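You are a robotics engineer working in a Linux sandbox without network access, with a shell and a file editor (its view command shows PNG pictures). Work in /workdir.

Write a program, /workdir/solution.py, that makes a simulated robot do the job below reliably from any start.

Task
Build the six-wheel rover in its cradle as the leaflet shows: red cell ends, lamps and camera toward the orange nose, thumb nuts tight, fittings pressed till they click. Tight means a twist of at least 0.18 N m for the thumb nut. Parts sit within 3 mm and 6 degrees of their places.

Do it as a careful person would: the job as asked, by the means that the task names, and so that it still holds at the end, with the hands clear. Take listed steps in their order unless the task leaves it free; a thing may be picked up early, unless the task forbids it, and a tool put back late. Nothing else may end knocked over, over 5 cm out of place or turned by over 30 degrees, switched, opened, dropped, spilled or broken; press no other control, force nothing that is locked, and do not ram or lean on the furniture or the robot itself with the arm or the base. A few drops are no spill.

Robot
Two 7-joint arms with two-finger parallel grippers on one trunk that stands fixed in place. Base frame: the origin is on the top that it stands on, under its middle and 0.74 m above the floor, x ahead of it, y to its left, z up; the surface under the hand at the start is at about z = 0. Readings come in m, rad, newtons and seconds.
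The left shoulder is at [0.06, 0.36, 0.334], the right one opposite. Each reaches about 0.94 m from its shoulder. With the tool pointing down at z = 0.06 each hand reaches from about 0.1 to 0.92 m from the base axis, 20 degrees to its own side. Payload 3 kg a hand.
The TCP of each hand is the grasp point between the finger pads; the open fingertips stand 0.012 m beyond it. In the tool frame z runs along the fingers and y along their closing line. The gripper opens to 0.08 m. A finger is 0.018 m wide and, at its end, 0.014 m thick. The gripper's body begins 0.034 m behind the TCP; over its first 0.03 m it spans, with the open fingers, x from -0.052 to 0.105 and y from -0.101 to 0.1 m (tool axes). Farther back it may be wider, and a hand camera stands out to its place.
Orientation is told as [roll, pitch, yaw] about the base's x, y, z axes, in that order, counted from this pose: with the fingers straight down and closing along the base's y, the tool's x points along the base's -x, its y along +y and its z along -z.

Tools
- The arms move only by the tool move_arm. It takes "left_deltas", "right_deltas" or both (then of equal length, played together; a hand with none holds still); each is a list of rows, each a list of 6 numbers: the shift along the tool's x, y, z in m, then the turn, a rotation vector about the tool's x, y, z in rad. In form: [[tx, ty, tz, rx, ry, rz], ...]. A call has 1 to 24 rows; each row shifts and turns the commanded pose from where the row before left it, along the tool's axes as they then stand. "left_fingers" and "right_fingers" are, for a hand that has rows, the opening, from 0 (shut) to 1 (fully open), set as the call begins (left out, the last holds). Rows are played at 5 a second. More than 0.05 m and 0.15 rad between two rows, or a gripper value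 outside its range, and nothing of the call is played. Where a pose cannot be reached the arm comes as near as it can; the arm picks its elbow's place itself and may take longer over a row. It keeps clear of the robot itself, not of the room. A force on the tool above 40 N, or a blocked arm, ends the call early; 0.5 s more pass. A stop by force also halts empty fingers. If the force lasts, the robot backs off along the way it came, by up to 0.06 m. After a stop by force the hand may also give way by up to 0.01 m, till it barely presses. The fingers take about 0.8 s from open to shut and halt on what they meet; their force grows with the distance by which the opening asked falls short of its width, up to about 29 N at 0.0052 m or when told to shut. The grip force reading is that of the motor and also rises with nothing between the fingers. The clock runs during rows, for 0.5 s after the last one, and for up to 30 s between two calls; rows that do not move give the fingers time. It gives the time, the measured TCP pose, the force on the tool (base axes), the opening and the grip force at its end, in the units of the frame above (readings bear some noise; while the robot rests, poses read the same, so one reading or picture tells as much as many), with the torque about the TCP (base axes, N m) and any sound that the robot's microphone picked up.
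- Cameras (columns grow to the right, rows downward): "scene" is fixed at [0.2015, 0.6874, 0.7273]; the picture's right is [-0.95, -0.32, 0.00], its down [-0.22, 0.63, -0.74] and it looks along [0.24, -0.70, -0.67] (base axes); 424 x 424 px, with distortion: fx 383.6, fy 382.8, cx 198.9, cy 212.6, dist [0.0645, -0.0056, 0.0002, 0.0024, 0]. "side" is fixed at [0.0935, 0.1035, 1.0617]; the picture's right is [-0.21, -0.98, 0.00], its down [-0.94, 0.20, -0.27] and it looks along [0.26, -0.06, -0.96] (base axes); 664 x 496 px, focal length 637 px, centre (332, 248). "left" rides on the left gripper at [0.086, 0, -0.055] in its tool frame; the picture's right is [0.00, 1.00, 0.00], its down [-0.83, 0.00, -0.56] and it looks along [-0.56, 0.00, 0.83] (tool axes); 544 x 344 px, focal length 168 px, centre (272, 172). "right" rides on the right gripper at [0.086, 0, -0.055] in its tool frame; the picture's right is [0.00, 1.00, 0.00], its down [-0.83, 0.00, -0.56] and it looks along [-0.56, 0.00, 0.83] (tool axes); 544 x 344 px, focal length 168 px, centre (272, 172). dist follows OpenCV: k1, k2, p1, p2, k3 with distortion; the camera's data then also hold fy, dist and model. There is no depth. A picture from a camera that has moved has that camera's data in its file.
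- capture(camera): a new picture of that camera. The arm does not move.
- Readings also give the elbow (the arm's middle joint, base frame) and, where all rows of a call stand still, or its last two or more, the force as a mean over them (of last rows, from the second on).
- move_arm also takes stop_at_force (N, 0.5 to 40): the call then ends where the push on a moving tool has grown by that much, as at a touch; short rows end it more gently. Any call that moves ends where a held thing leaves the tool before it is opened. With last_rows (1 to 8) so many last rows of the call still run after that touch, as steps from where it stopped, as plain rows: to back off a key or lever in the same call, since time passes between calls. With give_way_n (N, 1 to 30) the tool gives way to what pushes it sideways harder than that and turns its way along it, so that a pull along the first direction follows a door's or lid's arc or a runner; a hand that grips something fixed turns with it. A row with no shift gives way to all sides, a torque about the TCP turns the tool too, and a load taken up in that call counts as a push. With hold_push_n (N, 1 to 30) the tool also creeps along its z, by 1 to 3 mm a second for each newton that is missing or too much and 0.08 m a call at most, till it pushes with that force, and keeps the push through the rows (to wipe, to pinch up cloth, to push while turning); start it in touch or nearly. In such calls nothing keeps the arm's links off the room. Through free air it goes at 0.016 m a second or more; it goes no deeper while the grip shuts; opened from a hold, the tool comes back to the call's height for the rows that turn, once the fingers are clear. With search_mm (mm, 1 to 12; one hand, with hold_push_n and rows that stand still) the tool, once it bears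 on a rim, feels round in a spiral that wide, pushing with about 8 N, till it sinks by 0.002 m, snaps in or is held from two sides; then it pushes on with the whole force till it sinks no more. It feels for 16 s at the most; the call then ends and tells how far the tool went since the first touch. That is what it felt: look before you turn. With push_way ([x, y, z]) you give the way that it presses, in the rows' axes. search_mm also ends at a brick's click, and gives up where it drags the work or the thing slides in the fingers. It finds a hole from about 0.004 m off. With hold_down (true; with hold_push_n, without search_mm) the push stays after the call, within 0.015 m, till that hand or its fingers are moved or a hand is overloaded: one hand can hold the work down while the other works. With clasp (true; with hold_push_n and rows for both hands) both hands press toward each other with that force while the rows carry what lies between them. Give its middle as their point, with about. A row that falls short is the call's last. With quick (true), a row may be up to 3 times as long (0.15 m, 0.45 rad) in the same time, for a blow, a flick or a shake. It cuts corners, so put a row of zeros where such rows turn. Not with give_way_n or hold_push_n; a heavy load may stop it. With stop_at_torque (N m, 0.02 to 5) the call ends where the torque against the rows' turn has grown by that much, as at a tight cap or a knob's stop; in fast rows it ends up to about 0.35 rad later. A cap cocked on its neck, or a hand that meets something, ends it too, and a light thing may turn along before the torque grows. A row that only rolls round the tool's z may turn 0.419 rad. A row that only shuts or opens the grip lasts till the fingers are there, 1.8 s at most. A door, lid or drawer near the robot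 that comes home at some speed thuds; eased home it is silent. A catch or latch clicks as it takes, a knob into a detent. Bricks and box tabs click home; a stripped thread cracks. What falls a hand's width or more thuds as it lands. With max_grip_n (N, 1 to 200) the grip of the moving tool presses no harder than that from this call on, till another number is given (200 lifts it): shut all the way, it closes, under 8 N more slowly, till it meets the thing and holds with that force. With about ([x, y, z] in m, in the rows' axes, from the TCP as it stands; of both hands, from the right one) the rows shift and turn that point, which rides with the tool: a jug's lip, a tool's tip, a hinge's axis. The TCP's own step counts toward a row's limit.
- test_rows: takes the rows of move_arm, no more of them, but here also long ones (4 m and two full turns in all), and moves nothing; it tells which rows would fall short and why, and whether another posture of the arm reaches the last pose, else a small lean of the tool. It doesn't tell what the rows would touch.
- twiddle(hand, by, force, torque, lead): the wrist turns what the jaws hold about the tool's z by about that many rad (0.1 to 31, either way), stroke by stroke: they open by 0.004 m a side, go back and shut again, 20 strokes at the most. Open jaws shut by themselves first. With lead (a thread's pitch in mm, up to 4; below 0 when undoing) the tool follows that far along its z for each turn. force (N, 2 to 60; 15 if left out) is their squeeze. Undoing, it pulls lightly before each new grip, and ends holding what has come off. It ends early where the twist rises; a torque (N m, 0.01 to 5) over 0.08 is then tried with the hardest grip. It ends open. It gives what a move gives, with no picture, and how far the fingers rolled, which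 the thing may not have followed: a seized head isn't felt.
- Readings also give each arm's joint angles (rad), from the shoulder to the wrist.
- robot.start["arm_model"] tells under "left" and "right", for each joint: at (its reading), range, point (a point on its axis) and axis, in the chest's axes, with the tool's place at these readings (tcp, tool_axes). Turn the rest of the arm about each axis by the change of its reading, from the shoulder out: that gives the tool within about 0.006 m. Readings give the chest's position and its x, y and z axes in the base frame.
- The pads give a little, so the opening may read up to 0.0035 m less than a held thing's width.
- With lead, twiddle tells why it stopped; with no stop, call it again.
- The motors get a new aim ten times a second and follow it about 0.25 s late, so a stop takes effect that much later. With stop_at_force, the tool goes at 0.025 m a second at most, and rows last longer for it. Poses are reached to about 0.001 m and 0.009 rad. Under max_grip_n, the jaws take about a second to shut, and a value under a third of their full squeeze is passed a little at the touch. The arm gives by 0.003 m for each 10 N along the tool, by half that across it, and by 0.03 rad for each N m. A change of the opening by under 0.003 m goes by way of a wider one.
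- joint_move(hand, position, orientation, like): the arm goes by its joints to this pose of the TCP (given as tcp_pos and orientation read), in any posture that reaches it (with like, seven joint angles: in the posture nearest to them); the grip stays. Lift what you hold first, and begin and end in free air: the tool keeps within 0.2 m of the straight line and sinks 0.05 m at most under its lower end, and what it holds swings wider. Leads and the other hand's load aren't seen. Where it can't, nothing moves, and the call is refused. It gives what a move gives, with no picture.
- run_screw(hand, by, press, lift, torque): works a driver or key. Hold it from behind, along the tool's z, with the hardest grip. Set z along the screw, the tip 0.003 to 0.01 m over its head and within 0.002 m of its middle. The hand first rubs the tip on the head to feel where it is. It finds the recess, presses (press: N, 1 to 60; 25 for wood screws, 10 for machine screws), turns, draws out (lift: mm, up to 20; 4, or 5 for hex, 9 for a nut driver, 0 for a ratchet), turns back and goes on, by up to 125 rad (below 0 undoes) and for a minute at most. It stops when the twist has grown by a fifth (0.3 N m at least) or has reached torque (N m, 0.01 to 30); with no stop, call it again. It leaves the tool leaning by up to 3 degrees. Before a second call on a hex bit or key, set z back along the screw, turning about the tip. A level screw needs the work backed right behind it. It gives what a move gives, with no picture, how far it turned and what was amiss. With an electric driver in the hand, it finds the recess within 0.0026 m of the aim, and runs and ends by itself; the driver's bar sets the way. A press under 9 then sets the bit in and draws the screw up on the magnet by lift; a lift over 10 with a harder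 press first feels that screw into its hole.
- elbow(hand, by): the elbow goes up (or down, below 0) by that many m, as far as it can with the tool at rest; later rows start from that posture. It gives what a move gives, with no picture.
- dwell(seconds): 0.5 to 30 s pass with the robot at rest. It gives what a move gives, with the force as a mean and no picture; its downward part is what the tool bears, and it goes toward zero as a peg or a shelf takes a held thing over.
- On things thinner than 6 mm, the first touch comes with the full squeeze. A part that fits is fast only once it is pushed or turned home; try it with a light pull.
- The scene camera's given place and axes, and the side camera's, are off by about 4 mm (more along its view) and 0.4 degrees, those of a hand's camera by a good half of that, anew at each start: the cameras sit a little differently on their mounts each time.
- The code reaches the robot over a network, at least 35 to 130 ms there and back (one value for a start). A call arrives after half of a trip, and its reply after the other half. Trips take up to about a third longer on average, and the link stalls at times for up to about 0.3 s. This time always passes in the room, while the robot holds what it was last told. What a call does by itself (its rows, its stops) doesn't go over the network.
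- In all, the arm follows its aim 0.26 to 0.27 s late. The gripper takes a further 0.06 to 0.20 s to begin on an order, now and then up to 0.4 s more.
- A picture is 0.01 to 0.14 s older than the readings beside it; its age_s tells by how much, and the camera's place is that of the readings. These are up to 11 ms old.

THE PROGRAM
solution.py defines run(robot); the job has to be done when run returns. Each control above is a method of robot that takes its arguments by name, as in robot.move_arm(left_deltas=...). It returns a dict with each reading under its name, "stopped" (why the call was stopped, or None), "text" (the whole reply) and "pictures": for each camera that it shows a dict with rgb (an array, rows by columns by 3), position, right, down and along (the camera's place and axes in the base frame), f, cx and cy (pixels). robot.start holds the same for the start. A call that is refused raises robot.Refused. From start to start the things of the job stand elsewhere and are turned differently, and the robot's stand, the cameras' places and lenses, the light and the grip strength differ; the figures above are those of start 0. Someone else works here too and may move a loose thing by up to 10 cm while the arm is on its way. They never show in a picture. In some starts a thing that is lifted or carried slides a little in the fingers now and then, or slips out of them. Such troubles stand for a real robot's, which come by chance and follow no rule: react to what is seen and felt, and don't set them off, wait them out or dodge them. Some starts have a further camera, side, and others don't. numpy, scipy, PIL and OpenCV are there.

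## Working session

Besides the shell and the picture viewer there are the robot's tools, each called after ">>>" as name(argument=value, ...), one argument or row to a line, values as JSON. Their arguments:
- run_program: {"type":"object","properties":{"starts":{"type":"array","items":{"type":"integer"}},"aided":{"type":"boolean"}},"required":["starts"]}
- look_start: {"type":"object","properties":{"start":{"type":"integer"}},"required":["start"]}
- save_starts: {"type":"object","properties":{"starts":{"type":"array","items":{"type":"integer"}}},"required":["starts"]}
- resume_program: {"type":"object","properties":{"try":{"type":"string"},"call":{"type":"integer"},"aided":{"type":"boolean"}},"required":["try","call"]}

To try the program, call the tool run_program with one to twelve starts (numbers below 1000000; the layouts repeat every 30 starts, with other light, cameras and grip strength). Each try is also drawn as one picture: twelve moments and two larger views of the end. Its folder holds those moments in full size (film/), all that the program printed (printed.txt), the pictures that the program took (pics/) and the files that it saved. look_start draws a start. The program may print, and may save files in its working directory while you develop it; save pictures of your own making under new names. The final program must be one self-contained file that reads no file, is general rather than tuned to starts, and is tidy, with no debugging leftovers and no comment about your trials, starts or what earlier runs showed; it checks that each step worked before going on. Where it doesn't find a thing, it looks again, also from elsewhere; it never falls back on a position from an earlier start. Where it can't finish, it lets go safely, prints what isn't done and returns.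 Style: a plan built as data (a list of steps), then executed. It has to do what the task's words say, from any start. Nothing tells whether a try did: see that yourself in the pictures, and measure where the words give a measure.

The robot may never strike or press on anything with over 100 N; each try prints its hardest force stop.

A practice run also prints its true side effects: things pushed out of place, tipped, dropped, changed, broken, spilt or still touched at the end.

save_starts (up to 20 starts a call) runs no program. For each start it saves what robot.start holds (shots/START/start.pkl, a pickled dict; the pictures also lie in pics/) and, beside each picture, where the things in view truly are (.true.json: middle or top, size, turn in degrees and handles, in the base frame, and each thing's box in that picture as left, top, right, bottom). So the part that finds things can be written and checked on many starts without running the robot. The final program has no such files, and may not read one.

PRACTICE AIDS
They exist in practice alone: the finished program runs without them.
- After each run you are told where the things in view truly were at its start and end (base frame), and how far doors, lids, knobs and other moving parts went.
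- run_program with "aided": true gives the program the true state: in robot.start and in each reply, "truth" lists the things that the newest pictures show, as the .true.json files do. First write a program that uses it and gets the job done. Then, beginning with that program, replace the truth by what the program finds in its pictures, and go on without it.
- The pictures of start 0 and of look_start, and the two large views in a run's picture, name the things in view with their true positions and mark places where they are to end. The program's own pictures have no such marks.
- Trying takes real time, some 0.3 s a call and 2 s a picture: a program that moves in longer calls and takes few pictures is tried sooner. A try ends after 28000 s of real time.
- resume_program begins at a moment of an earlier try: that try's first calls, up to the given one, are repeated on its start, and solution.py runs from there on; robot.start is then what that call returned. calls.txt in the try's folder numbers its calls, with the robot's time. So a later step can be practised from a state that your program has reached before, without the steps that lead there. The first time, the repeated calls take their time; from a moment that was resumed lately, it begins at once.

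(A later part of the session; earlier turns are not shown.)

```bash
cd /workdir; cat src/s10_planning.py; cat src/s5_room.py
```

```text
from s9_scene import *  # SECTION

# ======================================================================================
# Choosing how to hold a part, so that it can be both picked up and built in, if need be
# after it has been put down and taken anew.  Costs are on one scale; infinite is impossible.
# ======================================================================================

PAD_HALF_WIDTH, PAD_BACK, PAD_TIP, RECESS = 9.0, -5.0, 12.0, 2.3
STEEPEST, REGRASP_COST, NUT_PLAY = 62 * DEG, 1.2, 5.0
SLIDE_STEP, SLIDE_STEPS = 3.0, 24
TIPS, TIPPING_COST = (0, 21 * DEG, -21 * DEG), 1.5
PALM = Shape(palm_solids())
PUSHING_TURNS = np.array([pose(r=rot(axis * lean * DEG)) @ tool_pose((0, 0, 0), yaw) for lean, count in ((0, 1), (17, 6), (33, 10), (47, 12))
                          for axis in ring(np.arange(count) * 2 * np.pi / count) for yaw in range(0, 360, 18)])


@dataclass
class Grasps:
    """Tool poses in a part's frame, with the width between the pads and the costs of each."""
    tools: np.ndarray
    widths: np.ndarray
    costs: np.ndarray
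    fitting_costs: np.ndarray

    def __getitem__(self, chosen):
        return Grasps(*(column[chosen] for column in vars(self).values()))

    def with_turns(self, turns):
        """Each of them after each of the turns."""
        repeated = self[np.tile(np.arange(len(self.tools)), len(turns))]
        repeated.tools = (turns[:, None] @ self.tools).reshape(-1, 4, 4)
        return repeated


def squeeze(points):
    """For a part's points in the tool frame: the middle between the shut pads' contacts, the width there and how
    deep in the fingers they bear.  None if they would get no sure hold."""
    x, y, z = points[np.abs(points[:, 0]) < PAD_HALF_WIDTH + 2.5].T

    def under_pad(margin):
        return (np.abs(x) < PAD_HALF_WIDTH + margin) & (z > PAD_BACK - min(margin, 0)) & (z < PAD_TIP + margin)

    sure, possible = under_pad(-2.8), under_pad(1.2)
    if not sure.any() or np.ptp(y[possible]) > min(np.ptp(y[sure]) + 0.5, FULL_OPENING - 4):
        return None
    middle, width = (y[sure].max() + y[sure].min()) / 2, np.ptp(y[sure])
    if np.any((z <= PAD_BACK) & (np.abs(y - middle) > width / 2 + RECESS)):
        return None
    contacts = [np.c_[x, z][under_pad(0) & (side * (y - middle) > width / 2 - 0.3)] for side in BOTH]
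    one, other = (contact.mean(0) for contact in contacts)
    if np.linalg.norm(one - other) > 4:
        return None
    return np.insert((one + other) / 2, 1, middle), width, PAD_TIP - max(contact[:, 1].min() for contact in contacts)


@functools.cache
def grasps_of(kind):
    found = []
    for pinch in kind.pinches:
        first = frame(np.cross(pinch.axis, X if abs(pinch.axis[0]) < 0.9 else Y), pinch.axis)
        for point, angle, back in itertools.product(pinch.points, range(0, 360, 10), (0, 3, 6, 9)):
            tool = pose(point, first @ rot(Y * angle * DEG)) @ pose(-back * Z)
            hold = squeeze(apply(inv(tool), kind.core.cloud(1.5)))
            if hold and np.hypot(hold[0][0], hold[0][2] - back) < 8:
                middle, width, depth = hold
                cost = pinch.cost + 0.7 * max(0, 1 - depth / 12) ** 2 + 0.007 * abs(apply(inv(tool), kind.balance)[0])
                for way in (tool @ pose(middle * Y, rot(half * np.pi * Z)) for half in (0, 1)):
                    if PALM.depth_inside(apply(inv(way), kind.cloud)).max() < -2:
                        found.append((way, width, cost, pinch.fitting_cost))
    return Grasps(*map(np.array, zip(*found)))


def slope_cost(tools):
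    slope = np.arccos(np.clip(-tools[..., 2, 2], -1, 1))
    return np.where(slope < STEEPEST, 0.9 * slope ** 2, np.inf)


def settings(kind, tools, up, tip):
    """For each grasp, the part's pose on the table if it is tipped out of this rest about the pads' line, and
    what that costs: it has to fall back to the rest when it is let go."""
    turns = [up_to_z(up) @ rot(share * tip * tools[:, :3, 1]) for share in (1, 1.4)]
    depth, deeper = (((kind.balance - kind.feet) @ turn[:, 2].T).max(0) for turn in turns)
    falls_back = (deeper > depth) & (np.abs(tools[:, :3, 1] @ up) < 0.1)
    return pose(np.outer(depth - turns[0][:, 2] @ kind.balance, Z), turns[0]), np.where(falls_back, TIPPING_COST, np.inf) if tip else 0 * depth


@functools.cache
def table_costs(kind, tip):
    """For each of a kind's ways to rest, the cost of each grasp on a clear table."""
    grasps, out = grasps_of(kind), []
    turned = grasps.with_turns(kind.turns)
    for up in kind.rests:
        places, costs = settings(kind, turned.tools, up, tip)
        tools = places @ turned.tools
        upward = tools[:, 2, :3]
        lowest = np.minimum((upward @ np.array([(x, 0, PAD_TIP) for x in (-9, 9)]).T).min(1) - np.abs(upward[:, 1]) * (turned.widths / 2 + 20),
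                            (upward @ PALM.corners.reshape(-1, 3).T).min(1) - 3)
        out.append(np.where(tools[:, 2, 3] + lowest > 1.5, costs + slope_cost(tools), np.inf).reshape(len(kind.turns), -1).min(0))
    return np.array(out) + grasps.costs


def slide(part, way, aside):
    """Where a fingertip touches a part when it comes this way, off its middle by a share of its half breadth,
    and the places that the part then passes through."""
    place, across, places = part.place, np.cross(Z, way), []
    points = apply(place, part.kind.cloud) - apply(place, part.kind.balance)
    lane = apply(place, part.kind.balance) @ across + aside * np.abs(points @ across).max()
    inertia, front, touch = 0.6 * (points[:, :2] ** 2).sum(1).mean(), None, None
    for _ in range(SLIDE_STEPS):
        points, centre = apply(place, part.kind.cloud), apply(place, part.kind.balance)
        points = points[np.abs(points @ across - lane) < PAD_HALF_WIDTH]
        if front is None:
            front = (points @ way).min()
            touch = front * way + lane * across + min(centre[2], points[:, 2].min() + 10) * Z
        front += SLIDE_STEP
        depths = (front - points @ way).clip(0)
        if not depths.any():
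            break
        arm = np.cross(Z, np.average(points, 0, depths) - centre)
        shift = np.linalg.solve(np.eye(3) + np.outer(arm, arm) / inertia, depths.max() * way)
        place = pose(shift) @ turns_about(centre, rot(Z * (arm @ shift) / inertia)) @ place
        places.append(place)
    return touch, np.array(places)


@dataclass
class Choice:
    """A pose of a hand about a part."""
    cost: float
    hand: Hand
    tool: np.ndarray
    joints: np.ndarray
    width: float
    place: np.ndarray           # of the part
    stroke: np.ndarray = None   # of a push


class Planner:
    """Plans the handling of parts of one kind for a step, or with no step just to get them out of the way."""

    def __init__(self, mover, scene, kind, step=None):
        self.mover, self.scene, self.kind, self.step = mover, scene, kind, step
        self.grasps, self.random = grasps_of(kind), np.random.default_rng(0)
        taking, putting = table_costs(kind, 0), np.min([table_costs(kind, tip) for tip in TIPS], 0)
        anywhere = self.grasps.fitting_costs + 1.5 * slope_cost(self.grasps.tools)
        at_seat = dict.fromkeys(mover.hands, anywhere) if step is None else self.seat_costs()
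        self.seat_is_free, via_table = np.isfinite(list(at_seat.values())).any(), np.inf
        for _ in range(4):
            self.rest_costs = (taking + np.minimum(np.min(list(at_seat.values()), 0), via_table)).min(1)
            via_table = REGRASP_COST + (putting + self.rest_costs[:, None]).min(0)
        self.onward = {hand: np.minimum(costs, via_table) for hand, costs in at_seat.items()}

    def arm_costs(self, hand, room, tools):
        """The posture costs of many poses; those that are nearly alike share one."""
        spare = self.mover.spare_room(hand, inv(hand.base) @ tools).clip(-1, 30)
        keys = np.c_[tools[:, :3, 1:3].reshape(-1, 6) * 5, tools[:, :3, 3] / 60, np.floor(spare / 8)].round()
        _, first, which = np.unique(keys, axis=0, return_index=True, return_inverse=True)
        return self.mover.posture_cost(hand, room, tools[first])[0][which.ravel()]

    def fitting_costs(self, room, tools, widths):
        """The hand's costs at the seat.  About a nut it has to stand straight and be free to turn."""
        cost = 1.5 * slope_cost(tools)
        if self.kind.fastening != 'screw':
            upright = np.isfinite(cost)
            cost[upright] += room.hand_cost(tools[upright], widths[upright])
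            return cost
        cost[-tools[:, 2, 2] < np.cos(4 * DEG)] = np.inf
        for k in np.nonzero(np.isfinite(cost))[0]:
            strokes = tools[k] @ pose(0.7 * -Z, rot(np.outer(np.arange(12), Z) * np.pi / 6))
            cost[k] += room.hand_cost(strokes, np.full(12, widths[k] + 2 * NUT_PLAY)).max()
        return cost

    def seat_costs(self):
        room, turns = self.scene.room(*self.scene.on_seat(self.step)), self.kind.turns
        grasps = self.grasps.with_turns(turns)
        tools, cost = self.scene.seat(self.step) @ grasps.tools, grasps.fitting_costs.copy()
        fit = np.isfinite(cost)
        cost[fit] += self.fitting_costs(room, tools[fit], grasps.widths[fit])
        fit, by_hand = np.isfinite(cost), {hand: cost.copy() for hand in self.mover.hands}
        for hand, total in by_hand.items():
            total[fit] += self.arm_costs(hand, room, tools[fit])
        return {hand: total.reshape(len(turns), -1).min(0) for hand, total in by_hand.items()}

    def cheapest(self, room, tools, widths, places, bounds, hand_cost=None, stroke=None):
        """The best choice among the poses; bounds holds, for each hand, what each costs before hand and arm are tried.

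        With a stroke, the arm has to follow that too."""
        least, best = np.min(list(bounds.values()), 0), None
        order = np.argsort(least)[:np.isfinite(least).sum()]
        for batch in np.array_split(order, len(order) // 250 + 1):
            if not len(batch) or (best and least[batch[0]] > best.cost - 0.1):
                break
            cramped = (hand_cost or room.hand_cost)(tools[batch], widths[batch])
            for hand, bound in bounds.items():
                total = bound[batch] + cramped
                free = np.nonzero(total < (best.cost if best else np.inf))[0]
                if stroke is not None:
                    total[free] += 0.5 * self.arm_costs(hand, room, shifted(tools[batch[free]], stroke))
                few = free[np.argsort(total[free] + self.arm_costs(hand, room, tools[batch[free]]))[:6]]
                cost, joints = self.mover.posture_cost(hand, room, tools[batch[few]])
                for c, k, q in zip(cost + total[few], batch[few], joints):
                    if c < (best.cost if best else np.inf):
                        best = Choice(c, hand, tools[k], q, widths[k], places[k], stroke)
        return best

    def pick(self, place, room):
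        """The best way to pick up a part that lies there, or None."""
        turns = self.kind.turns
        grasps = self.grasps.with_turns(turns)
        tools, places = place @ grasps.tools, np.repeat(place @ turns, len(self.grasps.tools), 0)
        costs = slope_cost(tools) + grasps.costs
        for miss in self.mover.misses:
            apart, across = tools[:, :3, 3] - miss[:3, 3], np.cross(tools[:, :3, 1], miss[:3, 1])
            costs += 0.5 * np.exp(-((apart / 25) ** 2 + (across / 0.35) ** 2).sum(1))
        bounds = {hand: costs + np.tile(onward, len(turns)) + 0.03 * (hand in self.mover.parked) for hand, onward in self.onward.items()}
        return self.cheapest(room, tools, grasps.widths, places, bounds)

    def fitting(self, hand):
        """The best way to bring what the hand holds to the seat, or None."""
        room, places = self.scene.room(), self.scene.seat(self.step) @ self.kind.turns
        tools = places @ inv(hand.held)
        held_as = self.grasps.tools[:, :3] - inv(hand.held)[:3]
        nearest = np.argmin(np.linalg.norm(held_as[..., 3], axis=1) / 8 + np.linalg.norm(held_as[..., :3], axis=(1, 2)))
        bounds = {hand: self.grasps.fitting_costs[nearest] + 0.03 * gap(hand.pose, tools)[1]}
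        return self.cheapest(room, tools, np.full(len(tools), hand.width), places, bounds, functools.partial(self.fitting_costs, room))

    def clear_spots(self, near, away_from):
        """Level places on the table and the mat with the most room round them, and a cost for each."""
        heights = self.scene.room().tight.heights[::3, ::3]
        level = ndimage.maximum_filter(heights, 3) - ndimage.minimum_filter(heights, 3) < 1
        flat, free = (3 * ndimage.distance_transform_edt(mask) for mask in (level & (heights < 13), heights < 20))
        xs, ys = (np.arange(n) * 3 + corner for n, corner in zip(heights.shape, Relief.CORNER))
        points = np.stack(np.broadcast_arrays(xs[:, None], ys, heights - 0.8), -1)
        cost = (1 - (free - self.kind.radius) / 70).clip(0) + np.linalg.norm(points[..., :2] - near[:2], axis=-1) / 1500
        cost[(flat < min(0.85 * self.kind.radius, 60)) | (np.abs(points[..., 0]) > 400) | (np.abs(points[..., 1] - 10) > 230)] = np.inf
        for point in away_from:
            cost[np.linalg.norm(points[..., :2] - point[:2], axis=-1) < 130 + self.kind.radius] = np.inf
        cost[(np.abs(points[..., 0]) < 190) & (np.abs(points[..., 1]) < 125 + self.kind.radius)] += 3
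        spots = []
        while len(spots) < 10 and np.isfinite(cost.min()):
            best = np.unravel_index(cost.argmin(), cost.shape)
            spots.append((points[best], 0.4 * cost[best]))
            cost[np.linalg.norm(points[..., :2] - points[best][:2], axis=-1) < 55] = np.inf
        return spots

    def put_down(self, hand, away_from=()):
        """The best way to put down what the hand holds, so that it can be taken anew, or None."""
        kind, room, best = self.kind, self.scene.room(), None
        yaws = pose(r=rot(np.outer(np.arange(12) * np.pi / 6, Z)))[:, None]
        ups = [*kind.rests, -hand.held[2, :3]]      # if it can be brought to no rest, it is set down as it hangs
        options = [[settings(kind, kind.turns @ inv(hand.held), up, tip) for up in ups] for tip in TIPS]
        ways = np.array([[yaws @ places @ kind.turns for places, _ in row] for row in options])
        ways[..., :2, 3] -= (ways[..., :3, :3] @ kind.middle + ways[..., :3, 3])[..., :2]
        efforts = slope_cost(ways @ inv(hand.held)) + np.array([[cost for _, cost in row] for row in options])[:, :, None]
        efforts[:, -1] += 25
        costs = efforts + np.r_[self.rest_costs.clip(0, 12), 0][:, None, None]
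        possible = np.isfinite(costs)
        ways, settled, efforts, costs = ways[possible], np.broadcast_to(ways[0], ways.shape)[possible], efforts[possible], costs[possible]
        for k, (spot, cramped) in enumerate(self.clear_spots(hand.pose[:3, 3], away_from) * 2 if possible.any() else ()):
            places, whims = shifted(ways, spot), self.random.random(possible.shape[1:3] + (1,))
            bounds = costs + 0.04 * k * np.broadcast_to(whims, possible.shape)[possible]
            bounds[room.easy.clearance(places, kind.feet) < -3.5] = np.inf
            choice = self.cheapest(room, places @ inv(hand.held), np.full(len(ways), hand.width), places, {hand: bounds})
            if choice:
                way = gap(choice.place, places)[1].argmin()
                again = self.pick(shifted(settled[way], spot), room)
                choice.cost += efforts[way] - bounds[way] + cramped + (again.cost if again else 20)
                best = min(choice, best or choice, key=lambda c: c.cost)
            if best and best.cost < costs.min() + 0.3 + 0.05 * k:
                break
        return best

    def blockers(self, part):
        """The loose parts that stand in the way of the best hold that the part would offer without them."""
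        others = [other for other in self.scene.loose() if other is not part]
        choice = self.pick(part.place, self.scene.room(part, *others))
        if choice is None:
            return []
        points = np.r_[finger_points(choice.width, choice.width + 5), PALM_POINTS]
        way = choice.tool @ pose(-np.outer((0, 22, 45), Z))
        return [other for other in others if np.linalg.norm(other.middle - part.middle) < 150 + other.kind.radius
                and Relief().with_bodies([other]).grown(2, 1).clearance(way, points).min() < 0]

    def shove(self, part, hands):
        """The best way to push a part to where it can be picked up, or toward that; or None.

        One of the hands does so with its shut fingers, or the only one with what it holds."""
        room, ground, options = self.scene.room(part), self.scene.ground(part), []
        for way, aside in itertools.product(ring(np.arange(16) * np.pi / 8), (0, 0.55, -0.55)):
            touch, turning = slide(part, way, aside)
            guided = pose(np.outer(np.arange(1, SLIDE_STEPS + 1), SLIDE_STEP * way)) @ part.place
            free, free_if_guided = (np.cumprod(ground.clearance(t, self.kind.feet) > -1.5).sum() for t in (turning, guided))
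            places, free = (guided, free_if_guided) if free < min(5, len(turning), free_if_guided) else (turning, free)
            for steps in sorted({min(free, share * len(places) // 3) for share in (1, 2, 3)}) if free > 4 else ():
                choice = self.pusher(hands, room, part, touch, way * steps * SLIDE_STEP)
                if choice is None:
                    break
                choice.place = ground.lowered(places[steps - 1][None], self.kind.feet)[0]
                choice.cost += 0.6 * gap(part.place, choice.place)[1] + 0.1 * abs((choice.place - part.place)[2, 3])
                options.append(choice)
        options, cleared = sorted(options, key=lambda option: option.cost)[:40], self.scene.room(*self.scene.loose())
        for option in options:
            now = self.pick(option.place, room)
            later, gain = now or self.pick(option.place, cleared), self.remoteness(part.place) - self.remoteness(option.place)
            option.cost += now.cost if now else 8 + later.cost if later else 25 - gain / 20 if gain > 10 else np.inf
        return min((option for option in options if np.isfinite(option.cost)), key=lambda option: option.cost, default=None)

    def remoteness(self, place):
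        """How far a part lies from the middle of the mat, and how near to the foot of an arm."""
        middle = apply(place, self.kind.middle)
        to_foot = min(np.linalg.norm((middle - apply(hand.base, hand.arm.points[0]))[:2]) for hand in self.mover.hands)
        return np.linalg.norm(middle) + 2 * max(0, 220 - to_foot)

    def pusher(self, hands, room, part, touch, stroke):
        """The best pose of a hand just behind a point of the part, for pushing it by the stroke; or None."""
        def along_stroke(relief, tools, points):
            return np.min([relief.clearance(shifted(tools, share * stroke), points) for share in np.linspace(0, 1, 8)], 0)

        def cramped(tools, _):
            free = np.arange(len(tools))
            for relief, chosen in ((room.easy, PALM_POINTS[::13]), (room.easy, PALM_POINTS), (room.tight, points)):
                free = free[along_stroke(relief, tools[free], chosen) > 0]
            return np.where(np.isin(np.arange(len(tools)), free), 0, np.inf)

        way, top = unit(stroke), apply(part.place, self.kind.cloud)[:, 2].max()
        points = hands[0].points(palm=False) if hands[0].load else finger_points(0, 0)
        turns = pose(r=rot(Z * np.arctan2(way[1], way[0]))) @ PUSHING_TURNS
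        turned = apply(turns, points)
        lowest = turned[..., 2].min(1)
        front = np.where(turned[..., 2] - lowest[:, None] < top - touch[2] + 2, turned @ way, -np.inf).max(1)
        tips = turned[..., :2].mean(1, where=turned[..., 2:] < lowest[:, None, None] + 4)
        tools = pose(touch - np.c_[tips, lowest + 3] - (front - tips @ way[:2] + 3)[:, None] * way) @ turns
        raised = (1.2 - along_stroke(room.tight, tools, points[points[:, 2] > points[:, 2].max() - 17])).clip(0)
        costs = np.where(touch[2] - 3 + raised < min(top - 4, touch[2] + 5), slope_cost(tools) + 0.05 * raised, np.inf)
        tools = shifted(tools, np.outer(raised, Z))
        return self.cheapest(room, tools, np.zeros(len(tools)), tools, dict.fromkeys(hands, costs), cramped, stroke)
from s4_arm import *  # SECTION

# ======================================================================================
# Keeping clear of things.
# ======================================================================================

LIMB_RADIUS, PALM_RADIUS = 75.0, 118.0
CRUISING_HEIGHT, LEAST_PLAY = 75.0, 1.3
STEADY = 3.0    # how far a centre of mass may seem to overhang before the thing is taken to tip


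class Relief:
    """The height of the highest thing over each cell of the table."""
    CORNER, SIZE = np.array([-750, -480]), np.array([1500, 980])

    def __init__(self, heights=None, cell=1):
        self.heights, self.cell = np.zeros(self.SIZE, np.float32) if heights is None else heights, cell

    def with_bodies(self, bodies):
        heights = self.heights.copy()
        for body in bodies:
            normals = body.shape.normals @ body.place[:3, :3].T
            offsets = body.shape.offsets + normals @ (body.place[:3, 3] - np.r_[self.CORNER, 0])
            corners = apply(body.place, body.shape.corners)[..., :2] - self.CORNER
            for solid, planes, corner in zip(body.shape.solids, np.dstack([normals, offsets]).astype(np.float32), corners):
                (i0, j0), (i1, j1) = np.array([corner.min(0), corner.max(0) + 1]).clip(0, self.SIZE).astype(int)
                xs, ys = np.arange(i0, i1, dtype=np.float32)[:, None] + 0.5, np.arange(j0, j1, dtype=np.float32) + 0.5
                top, bottom = np.inf, -np.inf
                for a, b, c, d in planes[:None if solid.is_round else 6]:
                    z = (d - a * xs - b * ys) / (c if abs(c) > 1e-4 else 1e-4)
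                    top, bottom = (np.minimum(top, z), bottom) if c >= -1e-4 else (top, np.maximum(bottom, z))
                np.maximum(heights[i0:i1, j0:j1], np.where(top > bottom, top, 0), out=heights[i0:i1, j0:j1])
        return Relief(heights)

    def grown(self, aside, up):
        """With everything made wider and higher by so many mm; narrower if aside is below 0."""
        change = cv2.dilate if aside > 0 else cv2.erode
        return Relief(change(self.heights, np.ones((2 * abs(aside) + 1,) * 2, np.uint8)) + np.float32(up))

    def for_balls(self, radius, cell=10):
        """How low the middle of a ball may come."""
        coarse = self.grown(cell // 2, 0).heights[cell // 2::cell, cell // 2::cell]
        reach = cell * np.arange(-int(radius // cell), int(radius // cell) + 1)
        cap = radius ** 2 - reach[:, None] ** 2 - reach ** 2
        return Relief(ndimage.grey_dilation(coarse, footprint=cap > 0, structure=np.sqrt(cap.clip(0)), mode='nearest'), cell)

    def at(self, points):
        i, j = (((points[..., k] - self.CORNER[k]) / self.cell).astype(np.intp) for k in range(2))
        return self.heights[i.clip(0, self.heights.shape[0] - 1), j.clip(0, self.heights.shape[1] - 1)]

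    def clearance(self, poses, points):
        """For each pose, how far the lowest of the points that ride on it stays above the relief."""
        out = [np.zeros(0)]
        for k in range(0, len(poses), 200):
            placed = apply(poses[k:k + 200], points if points.ndim == 2 else points[k:k + 200])
            out.append((placed[..., 2] - self.at(placed)).min(-1))
        return np.concatenate(out)

    def lowered(self, poses, points):
        """The poses, raised or lowered till the points touch the relief."""
        return pose(-self.clearance(poses, points)[:, None] * Z) @ poses

    def toppled(self, poses, points, balance):
        """The poses, tipped a little way as a thing with this centre of mass would, and lowered."""
        ways = ring(np.arange(8) * np.pi / 4)
        placed, centres = apply(poses, points), poses[:, :3, :3] @ balance + poses[:, :3, 3]
        gaps, arms = (placed[..., 2] - self.at(placed)).astype(np.float32), (placed - centres[:, None]).astype(np.float32)
        tips = np.zeros((len(poses), 3))
        for angle in (0.16, 0.12, 0.08, 0.05, 0.03, 0.015):
            steps = np.r_[[np.zeros(3)], angle * ways]
            drops = (steps + (1 - np.cos(angle)) * Z * steps.any(1)[:, None]).astype(np.float32) @ arms.transpose(0, 2, 1)
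            best = ((drops - gaps[:, None]).max(2) + STEADY * np.linalg.norm(steps, axis=1)).argmin(1)
            gaps, tips = gaps - drops[np.arange(len(poses)), best], tips + steps[best]
            arms = arms @ rot(np.cross(Z, steps)).astype(np.float32).transpose(0, 2, 1)[best]
        return self.lowered(pose(centres, rot(np.cross(Z, tips))) @ pose(-centres) @ poses, points)


class Room:
    """The free space that a relief leaves to the robot."""

    def __init__(self, relief, robot_bodies):
        self.limbs = relief.for_balls(LIMB_RADIUS)
        self.wide = relief.grown(14, 14)
        self.aloft = Relief(self.wide.heights.clip(CRUISING_HEIGHT))
        relief = relief.with_bodies(robot_bodies)
        self.tight, self.easy = relief.grown(1, 0.8), relief.grown(4, 2.5)

    def limb_clearance(self, hand, joints):
        """How far the arm stays from the things on the table, the wall and the shelf on it."""
        points, _, tools = hand.arm.forward(joints)
        forearm = [points[:, 3] + f * (points[:, 4] - points[:, 3]) for f in (0, 0.3, 0.55, 0.8, 1)]
        wrist = [tools[:, :3, 3] - back * tools[:, :3, 2] for back in (WRIST_BEHIND, WRIST_BEHIND + 40, 70)]
        balls = apply(hand.base, np.stack(forearm + wrist, 1))
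        _, y, z = np.moveaxis(balls, -1, 0)
        to_shelf = np.hypot((SHELF_FRONT - y).clip(0), np.maximum(SHELF_FOOT - z, z - SHELF_TOP).clip(0))
        behind = np.minimum(to_shelf, WALL - y) - np.r_[[LIMB_RADIUS] * 7, PALM_RADIUS]
        return np.minimum((z - self.limbs.at(balls))[:, :-1].min(1), behind.min(1))

    def hand_cost(self, tools, widths):
        """How cramped the hand is at these poses and on its way there, with the fingers about things of these
        widths; infinite where it would touch something."""
        def fingers(relief, chosen, play, back=0, every=1):
            points = finger_points(widths[chosen], widths[chosen] + 2 * play, every)
            return relief.clearance(tools[chosen] @ pose(-back * Z), points)

        cost = np.full(len(tools), np.inf)
        for left in np.array_split(np.arange(len(tools)), len(tools) // 400 + 1):
            for back, every in ((0, 11), (0, 1), (22, 3), (45, 3)):
                left = left[fingers(self.tight, left, LEAST_PLAY, back, every) > 0]
                left = left[self.tight.clearance(tools[left] @ pose(-back * Z), PALM_POINTS[::every]) > 0]
            cost[left] = (0.3 * (-fingers(self.easy, left, 3) / 6).clip(0, 1) + 0.6 * (fingers(self.tight, left, 2.5) < 0)
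                          + 0.3 * (-self.wide.clearance(tools[left], PALM_POINTS) / 20).clip(0, 1)
                          + 0.9 * (-self.easy.clearance(tools[left], PALM_POINTS) / 2).clip(0, 1))
        return cost

    def play(self, tool, width):
        """How far each finger may stand off a thing of this width."""
        for play in (9, 7, 5.5, 4, 3, 2):
            points = finger_points(width, min(width + 2.4 * play, FULL_OPENING))
            if self.tight.clearance(tool @ pose(-np.outer((0, 11, 22, 45), Z)), points).min() > 0:
                return play
        return LEAST_PLAY
```

```bash
cd /workdir; cat dev/lg.py; python dev/lg.py 037_start19 165 222 | cut -c1-230
```

```text
"""lg.py RUN [from [to]] [-v]: short view of a log"""
import sys,re,glob
v='-v' in sys.argv; a=[x for x in sys.argv[1:] if x!='-v']
d=sorted(glob.glob(f"/workdir/runs/{a[0]}*"),key=len)[0]; lo=int(a[1]) if len(a)>1 else 0; hi=int(a[2]) if len(a)>2 else 1e9; n=0
for l in open(d+'/log.txt'):
    l=l.rstrip(); m=re.match(r'#(\d+)',l)
    if m:
        n=int(m.group(1))
        if not v and not re.search('stopped|heard|REFUSED|reach|twiddle',l): continue
        l=re.sub(r' push_way=\[.*?\]| t=[\d.]+| move_arm|the (left|right) tool went since the first touch|\((left|right) hand\)|stopped in row \d+ ','',l)
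        if not v: l=re.sub(r' F \[.*?\]','',l)
    if lo<=n<=hi: print(l.replace(', ',',').replace('-0.0','0').replace('.0,',',').replace('.0]',']')[:(600 if 'scene' in l and v else 200)])
#165 left=11 stop_at_force=7.0 -> [412.6,68.3,81.7] op 19.2 heard: snap | : force
  rel [0.8 0.8 0.2] F [ 0.8 -0.4  0.8] T [-0.19  0.01  0.04]
  fit seat sup 0.94 [0.7,0.7,0.5,-1.2,0.3,-0.5]
  height 0.5
!! Done: step 3,blue wheel at x = -70 mm.
== #168 step 3,blue wheel at x = 0 mm cpu 44
  guess blue wheel [379,-104,39] up [ 0.01 02  1.  ] m 0.84 s 0.69 lead 550
> take blue wheel left c=0.69 tilt 10 w=18.0 g=[21,26,40] at [389,-110,28] up [ 0.01 02  1.  ]
  fit take sup 0.86 [1,-0.3,0,0,0.1,-0.9]
#178 left=1 stop_at_force=16.0 -> [270.9,-379,91] op 0.0 : the held thing left the tool; the commanded pose is now the measured one
!! In step 3,blue wheel at x = 0 mm: the left hand was stopped: stopped in row 1 (left hand): the held thing left the tool; the commanded pose is now the measured one.
== #178 step 3,blue wheel at x = 0 mm cpu 45
  lose blue wheel [380,-104,39] unload
  scene + [('blue wheel',[461,-37,31])] missing []
  route via 1
  guess blue wheel [462,-35,30] up [-0.13 02 -0.99] m 1.00 s 0.66 lead 487
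> take blue wheel right c=4.78 tilt 59 w=33.6 g=[0,-4,10] at [469,-44,42] up [-0.13 02 -0.99]
  fit take sup 0.59 [-0.3,1.3,0,0.1,0.1,0.6]
> put right c=2.81 tilt 30 w=33.6 g=[0,-3,10] at [7,-156,36] up [ 0. -1.  0.]
  route via 1
#203 right=2 stop_at_force=8.0 -> [187.3,2.7,64.1] op 0.1 : the force on the tool passed its limit at 40 N (the readings are from after the stop); the commanded pose is now the measured one
!! In step 3,blue wheel at x = 0 mm: the right hand did not arrive (stopped in row 2 (right hand): the force on the tool passed its limit at 40 N (the readings are from after the stop); the commanded 
== #204 step 3,blue wheel at x = 0 mm cpu 48
  lose blue wheel [462,-34,30] unload
  scene + [('blue wheel',[2,-160,25])] missing []
  lose blue wheel [2,-160,25] review
  scene + [('blue wheel',[-10,-241,25])] missing []
!! In step 3,blue wheel at x = 0 mm: the blue wheel is not where it was.
== #217 step 3,blue wheel at x = 0 mm cpu 50
  guess blue wheel [-10,-240,25] up [02 -1.   -0.  ] m 1.00 s 0.72 lead 206
> take blue wheel right c=3.55 tilt 21 w=24.0 g=[11,-5,12] at [1,-236,37] up [02 -1.   -0.  ]
```

```bash
cd /workdir; python dev/lg.py 037_start19 190 207 -v | cut -c1-260; cat dev/ana.py; cat dev/at.py; cat dev/rec.py
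```

```text
#190 pic 58 left
  guess blue wheel [462,-35,30] up [-0.13 02 -0.99] m 1.00 s 0.66 lead 487
> take blue wheel right c=4.78 tilt 59 w=33.6 g=[0,-4,10] at [469,-44,42] up [-0.13 02 -0.99]
#191 right=1 f=0.645 -> [240.6,-359.4,564.1] F [-0.5,0,-0.4] op 51.2
#192 joint_move  -> [563.1,28.5,477] F [-0.6,-0.2,0.3] op 0.0
#193 joint_move  -> [240.2,359.8,563.3] F [-0.6,0.4,-0.1] op 0.0
#194 joint_move  -> [285.8,-483.3,101.9] F [0.2,0.2,-0.5] op 51.2
#195 right=1 stop_at_force=8.0 -> [286,-485.5,67] F [-0.7,0.1,0.3] op 51.2
#196 pic 59 right
  fit take sup 0.59 [-0.3,1.3,0,0.1,0.1,0.6]
#197 right=2 stop_at_force=5.0 -> [302.6,-471.6,31.3] F [0.4,-0.1,0.7] op 51.2
#198 right=1 f=0.0 -> [302.8,-471.5,31.3] F [0.9,0.1,0.2] op 33.9
#199 right=1 stop_at_force=16.0 -> [302.6,-471,56.4] F [-0.2,0.4,-0.9] op 33.9
> put right c=2.81 tilt 30 w=33.6 g=[0,-3,10] at [7,-156,36] up [ 0. -1.  0.]
#200 right=3 -> [301.8,-472.5,108.9] F [0.3,0.9,-0.7] op 34.1
  route via 1
#201 joint_move  -> [442.4,-246.9,178.7] F [-0.6,0.3,-0.3] op 34.1
#202 joint_move  -> [187.5,2.7,117.6] F [0.2,0.2,-0.3] op 33.7
#203 right=2 stop_at_force=8.0 -> [187.3,2.7,64.1] F [-1.1,-0.2,0.2] op 0.1 : the force on the tool passed its limit at 40 N (the readings are from after the stop); the commanded pose is now the measu
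#204 right=2 stop_at_force=8.0 -> [187.5,2.3,117.7] F [-0.7,0.1,0.5] op 0.0
!! In step 3,blue wheel at x = 0 mm: the right hand did not arrive (stopped in row 2 (right hand): the force on the tool passed its limit at 40 N (the readings are from after the stop); the commanded 
== #204 step 3,blue wheel at x = 0 mm cpu 48
  lose blue wheel [462,-34,30] unload
#205 right=1 stop_at_force=16.0 -> [188.1,2.7,146.8] F [0.1,0.1,-0.2] op 0.0
#206 joint_move  -> [160,52.2,186.7] F [0,-0.3,-0.4] op 0.0
#207 pic 60 right
"""views of a harness run, with the calibration of its snapshots"""
from off import *
import harness
from harness import *
def load_run(run,at=None):
    d=sorted(glob.glob(f"/workdir/runs/{run}*"),key=len)[0]; C=calls(d); snaps=sorted(int(f.split('_')[-1][:-4]) for f in glob.glob(d+'/snap_*.pkl'))
    n=max([s for s in snaps if at is None or s<=at] or snaps[:1])
    class Rb: Refused=Exception
    job=restore(Rb,f'{d}/snap_{n}.pkl'); H={h.name:h for h in job.hands}; first=int(re.search(r'^#(\d+)',open(d+'/log.txt').read(),re.M).group(1))-1
    def view(k):
        for name,kw,r in C[1:k-first+1]:
            if not isinstance(r,str) and name not in('capture','test_rows'):
                for h in H.values(): h.note(r)
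        return View(H[kw['camera']],r['pictures'][kw['camera']])
    return job,view,[k+first for k,c in enumerate(C) if c[0]=='capture'],{k+first:c for k,c in enumerate(C)}
def raw(v): return u8(v)
"""at.py RUN N: the call number for resume_program"""
import sys,re
print(int(sys.argv[2])-sum(int(m)<=int(sys.argv[2]) for m in re.findall(r'^#(\d+) \w+ REFUSED',open(f'/workdir/runs/{sys.argv[1]}/log.txt').read(),re.M)))
"""development recorder: logs every call with its reply"""
import pickle,time,os,sys,numpy as np
STD=('left_','right_','chest','time_s','left joints','right joints')
def extra(r): return ' | '.join(l for l in r['text'].split('\n') if not l.startswith(STD+('stops so far',))).replace('the force on the tool changed by as much as was asked; the commanded pose now lies on the row\'s line, as far along as the tool got','force')
class Rec:
    def __init__(s,robot,verbose=True):
        s.robot=robot; s.start=robot.start; s.Refused=robot.Refused; s.f=open('calls.pkl','wb'); s.n=0; s.npic=0; s.log=open('log.txt','w',buffering=1); s.t0=time.time(); s.t=0
        pickle.dump(('start',{},robot.start),s.f)
    def say(s,*a): print(*a,file=s.log)
    def __getattr__(s,name):
        fn=getattr(s.robot,name)
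        def call(**kw):
            s.n+=1
            try: r=fn(**kw)
            except s.Refused as e:
                pickle.dump((name,kw,str(e)),s.f); s.say(f'#{s.n} {name} REFUSED',e); raise
            pickle.dump((name,kw,r),s.f); s.f.flush(); s.last=r
            if name=='capture': s.say(f'#{s.n} pic {s.npic}',kw['camera']); s.npic+=1; return r
            if name=='test_rows': s.say(f'#{s.n} test',r['text'][:200].replace('\n',' | ')); return r
            s.t=r['time_s']; h=kw.get('hand') or ('left' if 'left_deltas' in kw else 'right' if 'right_deltas' in kw else getattr(s,'h','left')); s.h=h
            o=' '.join(f'{k}={len(v) if k.endswith("deltas") else np.round(v,3).tolist()}' for k,v in kw.items() if k not in('hand','like','position','orientation'))
            s.say(f'#{s.n} t={r["time_s"]} {name} {o.replace("_deltas","").replace(h+"_fingers","f")} ->',np.round(np.array(r[h+'_tcp_pos'])*1000,1).tolist(),'F',r[h+'_ft_force'],'op %.1f'%(1000*r[h+'_opening']),extra(r))
            return r
        return call
def calls(d):
    f=open(d+'/calls.pkl','rb'); out=[]
    while True:
        try: out.append(pickle.load(f))
        except (EOFError,pickle.UnpicklingError): return out
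```

```bash
cd /workdir; python dev/lg.py 037_start19 655 730 -v | cut -c1-230
```

```text
#655 joint_move  -> [516.3,-172.3,162.9] F [-0.5,0,0.1] op 22.1
#656 pic 167 left
#657 joint_move  -> [490.4,-162.5,162.7] F [-0.1,0.2,0.1] op 22.1
#658 pic 168 left
  guess mast [180,150,55] up [-0.  0.  1.] m 1.00 s 0.70 lead 205
> take mast left c=0.07 tilt 0 w=11.4 g=[0,0,71] at [180,150,10] up [ 0. -0.  1.]
#659 left=1 f=0.368 -> [490.6,-162.4,162.8] F [-0.5,0.1,-0.4] op 29.6
#660 left=5 stop_at_force=8.0 -> [501.2,-179.7,126.1] F [-0.6,0.8,0.5] op 29.6
#661 pic 169 left
  fit take sup 0.86 [0.9,-0.6,0,0.1,0.2,-2.1]
#662 left=2 stop_at_force=5.0 -> [500.4,-181.4,82.2] F [-0.5,0.2,0] op 29.6
#663 left=1 f=0.0 -> [500.2,-181.8,82.7] F [-2.5,0,0.9] op 11.3
#664 left=1 stop_at_force=16.0 -> [499.6,-181.5,106.8] F [0.1,0.2,0.3] op 11.3
> offer left c=0.00 tilt 0 w=11.4 g=[1,0,72] at [62,27,67] up [0. 0. 1.]
#665 left=3 -> [499.3,-181.7,149.1] F [-0.4,0.8,-0.5] op 11.3
#666 joint_move  -> [378.3,-62.3,198.6] F [0.4,-0.3,-0.6] op 11.3
#667 left=1 stop_at_force=8.0 -> [378.5,-63.3,179.5] F [1.2,0.1,-0.5] op 11.3
#668 pic 170 left
  fit fitted sup 0.63 [0,0,0,-0.3,-0.5,0]
  fit fitted sup 0.69 [0,0,-0.2,-0.3,2.6,0]
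  fit fitted sup 0.69 [0.1,-0.1,1.2,-0.7,0.1,0]
  fit fitted sup 0.69 [0.1,-0.1,-0.9,-0.6,-0.2,-0.1]
  fit fitted sup 0.59 [0,0,-0.2,-0.5,-1.9,-0.1]
  fit fitted sup 0.56 [-0.1,0,-0.9,-0.2,1.9,0.1]
  fit fitted sup 0.58 [0.1,0,0.4,-0.1,0.2,0.1]
  fit fitted sup 0.59 [0.1,0,-0.1,-0.1,-1,0.1]
  fit fitted sup 0.57 [0,0,-0.6,-0.2,-1.9,0.1]
  fit fitted sup 0.52 [0,0,0.3,-0.2,0.8,0]
  fit fitted sup 0.51 [0.1,0.1,-0.7,-0.9,0.1,-0.2]
  fit fitted sup 0.56 [0.2,0.1,-0.9,-0.2,0.8,0]
  fit fitted sup 0.55 [-0.2,-0.2,-0.5,-0.5,-1.2,-0.1]
  fit fitted sup 0.55 [-0.1,0,-1.3,-0.8,-1.8,0.3]
  fit measure_rover sup 0.83 [-0.3,-0.2,0.1,0,0,0]
#669 left=1 stop_at_force=8.0 -> [377.5,-62.7,153.1] F [1.9,-0.2,-0.5] op 11.3
#670 pic 171 left
  fit fitted sup 0.68 [0,0,0,-0.5,-0.7,0]
  fit fitted sup 0.64 [0.1,-0.1,0.7,-0.4,2.1,0]
  fit fitted sup 0.64 [0.1,0,0.4,-0.6,0.4,0]
  fit fitted sup 0.69 [-0.1,-0.1,-0.6,-0.8,-0.4,-0.2]
  fit fitted sup 0.59 [0.1,-0.1,-0.7,-0.5,-0.1,-0.1]
  fit fitted sup 0.51 [0,-0.1,-0.9,-0.3,1.6,0]
  fit fitted sup 0.49 [0,0,0.4,0,-0.1,-0.1]
  fit fitted sup 0.53 [0,0,0.2,0.1,-1.7,0]
  fit fitted sup 0.53 [0,0,1.4,0.2,-1.6,0]
  fit fitted sup 0.46 [0.1,0,0.6,0.2,0,0.1]
  fit fitted sup 0.48 [0,0,-0.7,-0.7,-0.3,-0.1]
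  fit fitted sup 0.61 [0,-0.1,-0.4,-0.3,1.6,-0.1]
  fit fitted sup 0.54 [-0.1,-0.1,-0.5,-0.4,-1.7,0]
  fit fitted sup 0.50 [-0.1,0,-0.2,-0.3,0.8,0]
  fit measure_rover sup 0.89 [0.1,-0.1,0.1,0,0,0]
> insert from [ 0.2 -0.6 13.3]
#671 left=8 stop_at_force=7.0 -> [378.9,-62.1,147.5] F [-0.1,-1.1,0.3] op 11.3 : force
  rel [-0.4  0.8  7.7] F [ 1.1 -0.1  0.3] T [ 0.02  0.01 03]
#672 left=5 hold_push_n=20.0 search_mm=4 -> [377.9,-63.7,139.5] F [-0.1,0.5,2] op 11.3 : [0013,0014,0079] | heard: snap | : it sank and bears again,or is held from two sides; the commanded pose is now
  rel [ 1.2 -0.2 -0.3] F [-0.5 -0.1  2. ] T [ 0.1  08  0.03]
#673 left=1 f=0.368 -> [380.7,-63.8,142.5] F [6.9,1.1,4.9] op 28.5
#674 left=2 stop_at_force=8.0 -> [378.7,-63.4,151.1] F [-1.4,-0.1,5.9] op 29.5 heard: pop | : force
#675 pic 172 left
  fit seat sup 0.12 [0.1,0.8,0,-0.8,-0.1,-0.1]
  height inf
== #675 step 9,mast at x = 62 mm cpu 102
#676 left=4 -> [380.4,-80.7,220.3] F [0.2,0.9,0] op 29.1
#677 pic 173 left
#678 joint_move  -> [399,-73.5,222.1] F [0.4,-0.7,-0.4] op 29.1
#679 pic 174 left
  fit measure_rover sup 0.65 [0.3,-0.3,0.2,0,0,-0.3]
  fit seat sup 0.37 [-0.2,0.4,0.8,-1.1,0,-0.1]
  fit seat sup 0.47 [-0.7,-1.2,0.7,0.9,-0.2,0.6]
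  fit seat sup 0.42 [-1.1,-1.3,-1.4,0.9,-0.7,0.7]
  height 4.7
> take mast left c=0.00 tilt 0 w=11.4 g=[0,0,68] at [62,26,72] up [0. 0. 1.]
#680 left=1 f=0.368 -> [398.9,-73.5,222.2] F [0.6,-0.1,-0.2] op 29.1
#681 joint_move  -> [377.3,-61.6,190.8] F [0.8,-0.5,-0.6] op 29.1
#682 left=1 stop_at_force=8.0 -> [378.5,-62.5,184.5] F [0.1,0.9,-0.6] op 29.1
#683 pic 175 left
  fit take sup 0.41 [-1,-2.4,0,0.1,0,1.9]
#684 left=2 stop_at_force=5.0 -> [373.6,-61.5,151.2] F [0,0,1.2] op 29.2 : force
#685 left=1 f=0.364 -> [373.6,-61.5,151.2] F [0.1,0,1.1] op 29.1
#686 left=2 stop_at_force=8.0 -> [378.1,-61.4,184.4] F [0.3,-0.5,-0.6] op 29.1
!! In step 9,mast at x = 62 mm: the fingers did not get down to the mast.
== #686 step 9,mast at x = 62 mm cpu 103
#687 left=3 -> [374.1,-78.2,226.5] F [0.2,0,-0.7] op 29.1
#688 pic 176 left
#689 joint_move  -> [394,-71.3,224.1] F [0.7,0.3,0.5] op 29.1
#690 pic 177 left
  fit measure_rover sup 0.62 [0.1,-0.2,0.1,0,0,-0.1]
  fit seat sup 0.29 [0.4,1.5,0,-2.4,0.1,-0.2]
  fit seat sup 0.39 [-0.5,1.2,0.9,-1.9,-0.7,-0.1]
  fit seat sup 0.33 [-0.6,-0.6,0.2,-0.2,-0.2,1]
  height 4.9
> take mast left c=0.46 tilt 0 w=11.4 g=[0,0,61] at [62,26,72] up [0. 0. 1.]
#691 left=1 f=0.368 -> [394,-71.3,224.1] F [-0.3,-0.1,-0.1] op 29.1
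#692 joint_move  -> [376.9,-62.3,191.2] F [-0.3,-0.4,-0.2] op 29.1
#693 left=1 stop_at_force=8.0 -> [377.3,-61.5,178.4] F [0.9,-0.8,0.1] op 29.1
#694 pic 178 left
  fit take sup 0.14 [-1.2,-0.4,0,0,0,1.4]
!! In step 9,mast at x = 62 mm: the mast is no longer where it was.
== #694 step 9,mast at x = 62 mm cpu 103
#695 left=3 -> [377.6,-79.3,225.4] F [0.5,-1.1,-0.5] op 29.1
#696 pic 179 left
#697 joint_move  -> [395.9,-72.4,224.9] F [-0.1,0.8,-0.4] op 29.1
#698 pic 180 left
  fit measure_rover sup 0.62 [0.1,0,0.1,0,0,0]
  fit seat sup 0.28 [-0.8,-1.4,1.1,0.5,-0.7,0.3]
  fit seat sup 0.36 [-0.1,0.1,0,-0.9,0,0.7]
  fit seat sup 0.35 [-0.7,-1.6,0.5,0.4,0,1]
  height 4.0
> take mast left c=0.45 tilt 0 w=11.4 g=[0,0,61] at [62,26,71] up [0. 0. 1.]
#699 left=1 f=0.368 -> [395.7,-72.4,224.6] F [1.3,0.3,-0.9] op 29.1
#700 joint_move  -> [376.8,-61.8,190.3] F [0.2,1.1,-1.1] op 29.1
#701 left=1 stop_at_force=8.0 -> [376.9,-62.4,176.8] F [0.2,-0.3,-0.2] op 29.1
#702 pic 181 left
  fit take sup 0.23 [-1.6,-0.5,0,0,0,0.1]
!! In step 9,mast at x = 62 mm: the mast is no longer where it was.
== #702 step 9,mast at x = 62 mm cpu 104
#703 left=3 -> [377.8,-78,224.4] F [0.1,0.2,0] op 29.1
#704 pic 182 left
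#705 joint_move  -> [395.3,-72.8,223.5] F [-0.2,0.2,0.2] op 29.1
#706 pic 183 left
  fit measure_rover sup 0.62 [0,0.1,0.1,0,0,0]
  fit seat sup 0.33 [-0.4,-0.4,1.2,-0.5,-0.1,0.4]
  fit seat sup 0.41 [-0.2,0.9,0.4,-1.9,-0.3,0.5]
  fit seat sup 0.41 [-0.1,-0.1,1.2,-1.1,0.8,1]
  height 9.2
> take mast left c=0.45 tilt 0 w=11.4 g=[0,0,71] at [63,26,77] up [0. 0. 1.]
#707 left=1 f=0.368 -> [395.4,-72.8,223.5] F [0.7,0.8,-0.3] op 29.1
#708 joint_move  -> [377.1,-62.5,195] F [1.4,-0.2,-0.1] op 29.1
#709 pic 184 left
  fit take sup 0.20 [-0.5,-0.3,0,-0.1,0,2.1]
!! In step 9,mast at x = 62 mm: the mast is no longer where it was.
== #709 step 9,mast at x = 62 mm cpu 104
#710 left=2 -> [378.1,-78.7,231] F [0.1,0.8,-1.3] op 29.1
#711 pic 185 left
#712 joint_move  -> [395.4,-72.3,228.8] F [-0.2,0.2,0.2] op 29.1
#713 pic 186 left
  fit measure_rover sup 0.63 [0.2,-0.1,0.1,0,0,-0.1]
  fit seat sup 0.32 [-1.3,-0.2,-0.2,-0.5,-1.6,0.4]
  fit seat sup 0.37 [-0.3,-0.1,0.6,-0.2,0,0.2]
  fit seat sup 0.32 [0.4,0.8,0.5,-2,-0.5,-0.1]
  height 4.6
> take mast left c=0.45 tilt 0 w=11.4 g=[0,0,61] at [63,26,72] up [0. 0. 1.]
#714 left=1 f=0.368 -> [395.6,-72.5,228.6] F [-1.1,-0.9,-0.8] op 29.1
#715 joint_move  -> [376.7,-62.3,191.2] F [-0.8,-0.1,-0.7] op 29.1
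#716 left=1 stop_at_force=8.0 -> [376.9,-62.7,179.2] F [-0.4,-0.4,-0.9] op 29.1
#717 pic 187 left
  fit take sup 0.25 [-0.6,-0.6,0,-0.1,0,1.5]
!! In step 9,mast at x = 62 mm: the mast is no longer where it was.
== #717 step 9,mast at x = 62 mm cpu 105
#718 left=3 -> [376.3,-77.9,223.2] F [0.7,0.3,-0.2] op 29.1
#719 pic 188 left
#720 joint_move  -> [395.2,-73.1,223.9] F [0,0.1,-0.6] op 29.1
#721 pic 189 left
  fit measure_rover sup 0.60 [-0.2,0.3,0.1,0,0,0]
  fit seat sup 0.34 [-0.4,-0.4,1.2,-0.2,0,-0.3]
  fit seat sup 0.39 [-0.2,0.6,0.5,-1.7,-0.3,0.2]
  fit seat sup 0.35 [-0.3,-0.8,1.3,0.1,0.7,0.4]
  height 4.5
> take mast left c=0.45 tilt 0 w=11.4 g=[0,0,61] at [62,26,72] up [0. 0. 1.]
#722 left=1 f=0.368 -> [395.4,-73,224.1] F [0.4,1,-0.7] op 29.1
#723 joint_move  -> [376.9,-62,190.7] F [-0.3,-1.2,-1.2] op 29.1
#724 left=1 stop_at_force=8.0 -> [377.6,-62.4,177.5] F [0.9,0.1,-0.7] op 29.1
#725 pic 190 left
  fit take sup 0.18 [-1.4,-0.2,0,0,0,0.3]
!! In step 9,mast at x = 62 mm: the mast is no longer where it was.
== #725 step 9,mast at x = 62 mm cpu 105
#726 left=3 -> [377.9,-78.7,225.6] F [0.1,1.2,0.8] op 29.1
#727 pic 191 left
#728 joint_move  -> [395.9,-73.3,224.2] F [0.5,0.1,-0.5] op 29.1
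#729 pic 192 left
  fit measure_rover sup 0.61 [-0.1,0,0.1,0,0,0.1]
  fit seat sup 0.34 [-0.1,1.1,0.6,-2.4,-0.4,0.4]
  fit seat sup 0.41 [0.4,0.8,-0.4,-1.7,0.2,0.1]
  fit seat sup 0.38 [-0.3,-0.4,0.8,-1.1,0.1,0.9]
  height 3.6
> take mast left c=0.44 tilt 0 w=11.4 g=[0,0,61] at [62,26,71] up [0. 0. 1.]
#730 left=1 f=0.368 -> [396,-73.2,224.1] F [-0.2,-0.1,-0.4] op 29.1
```

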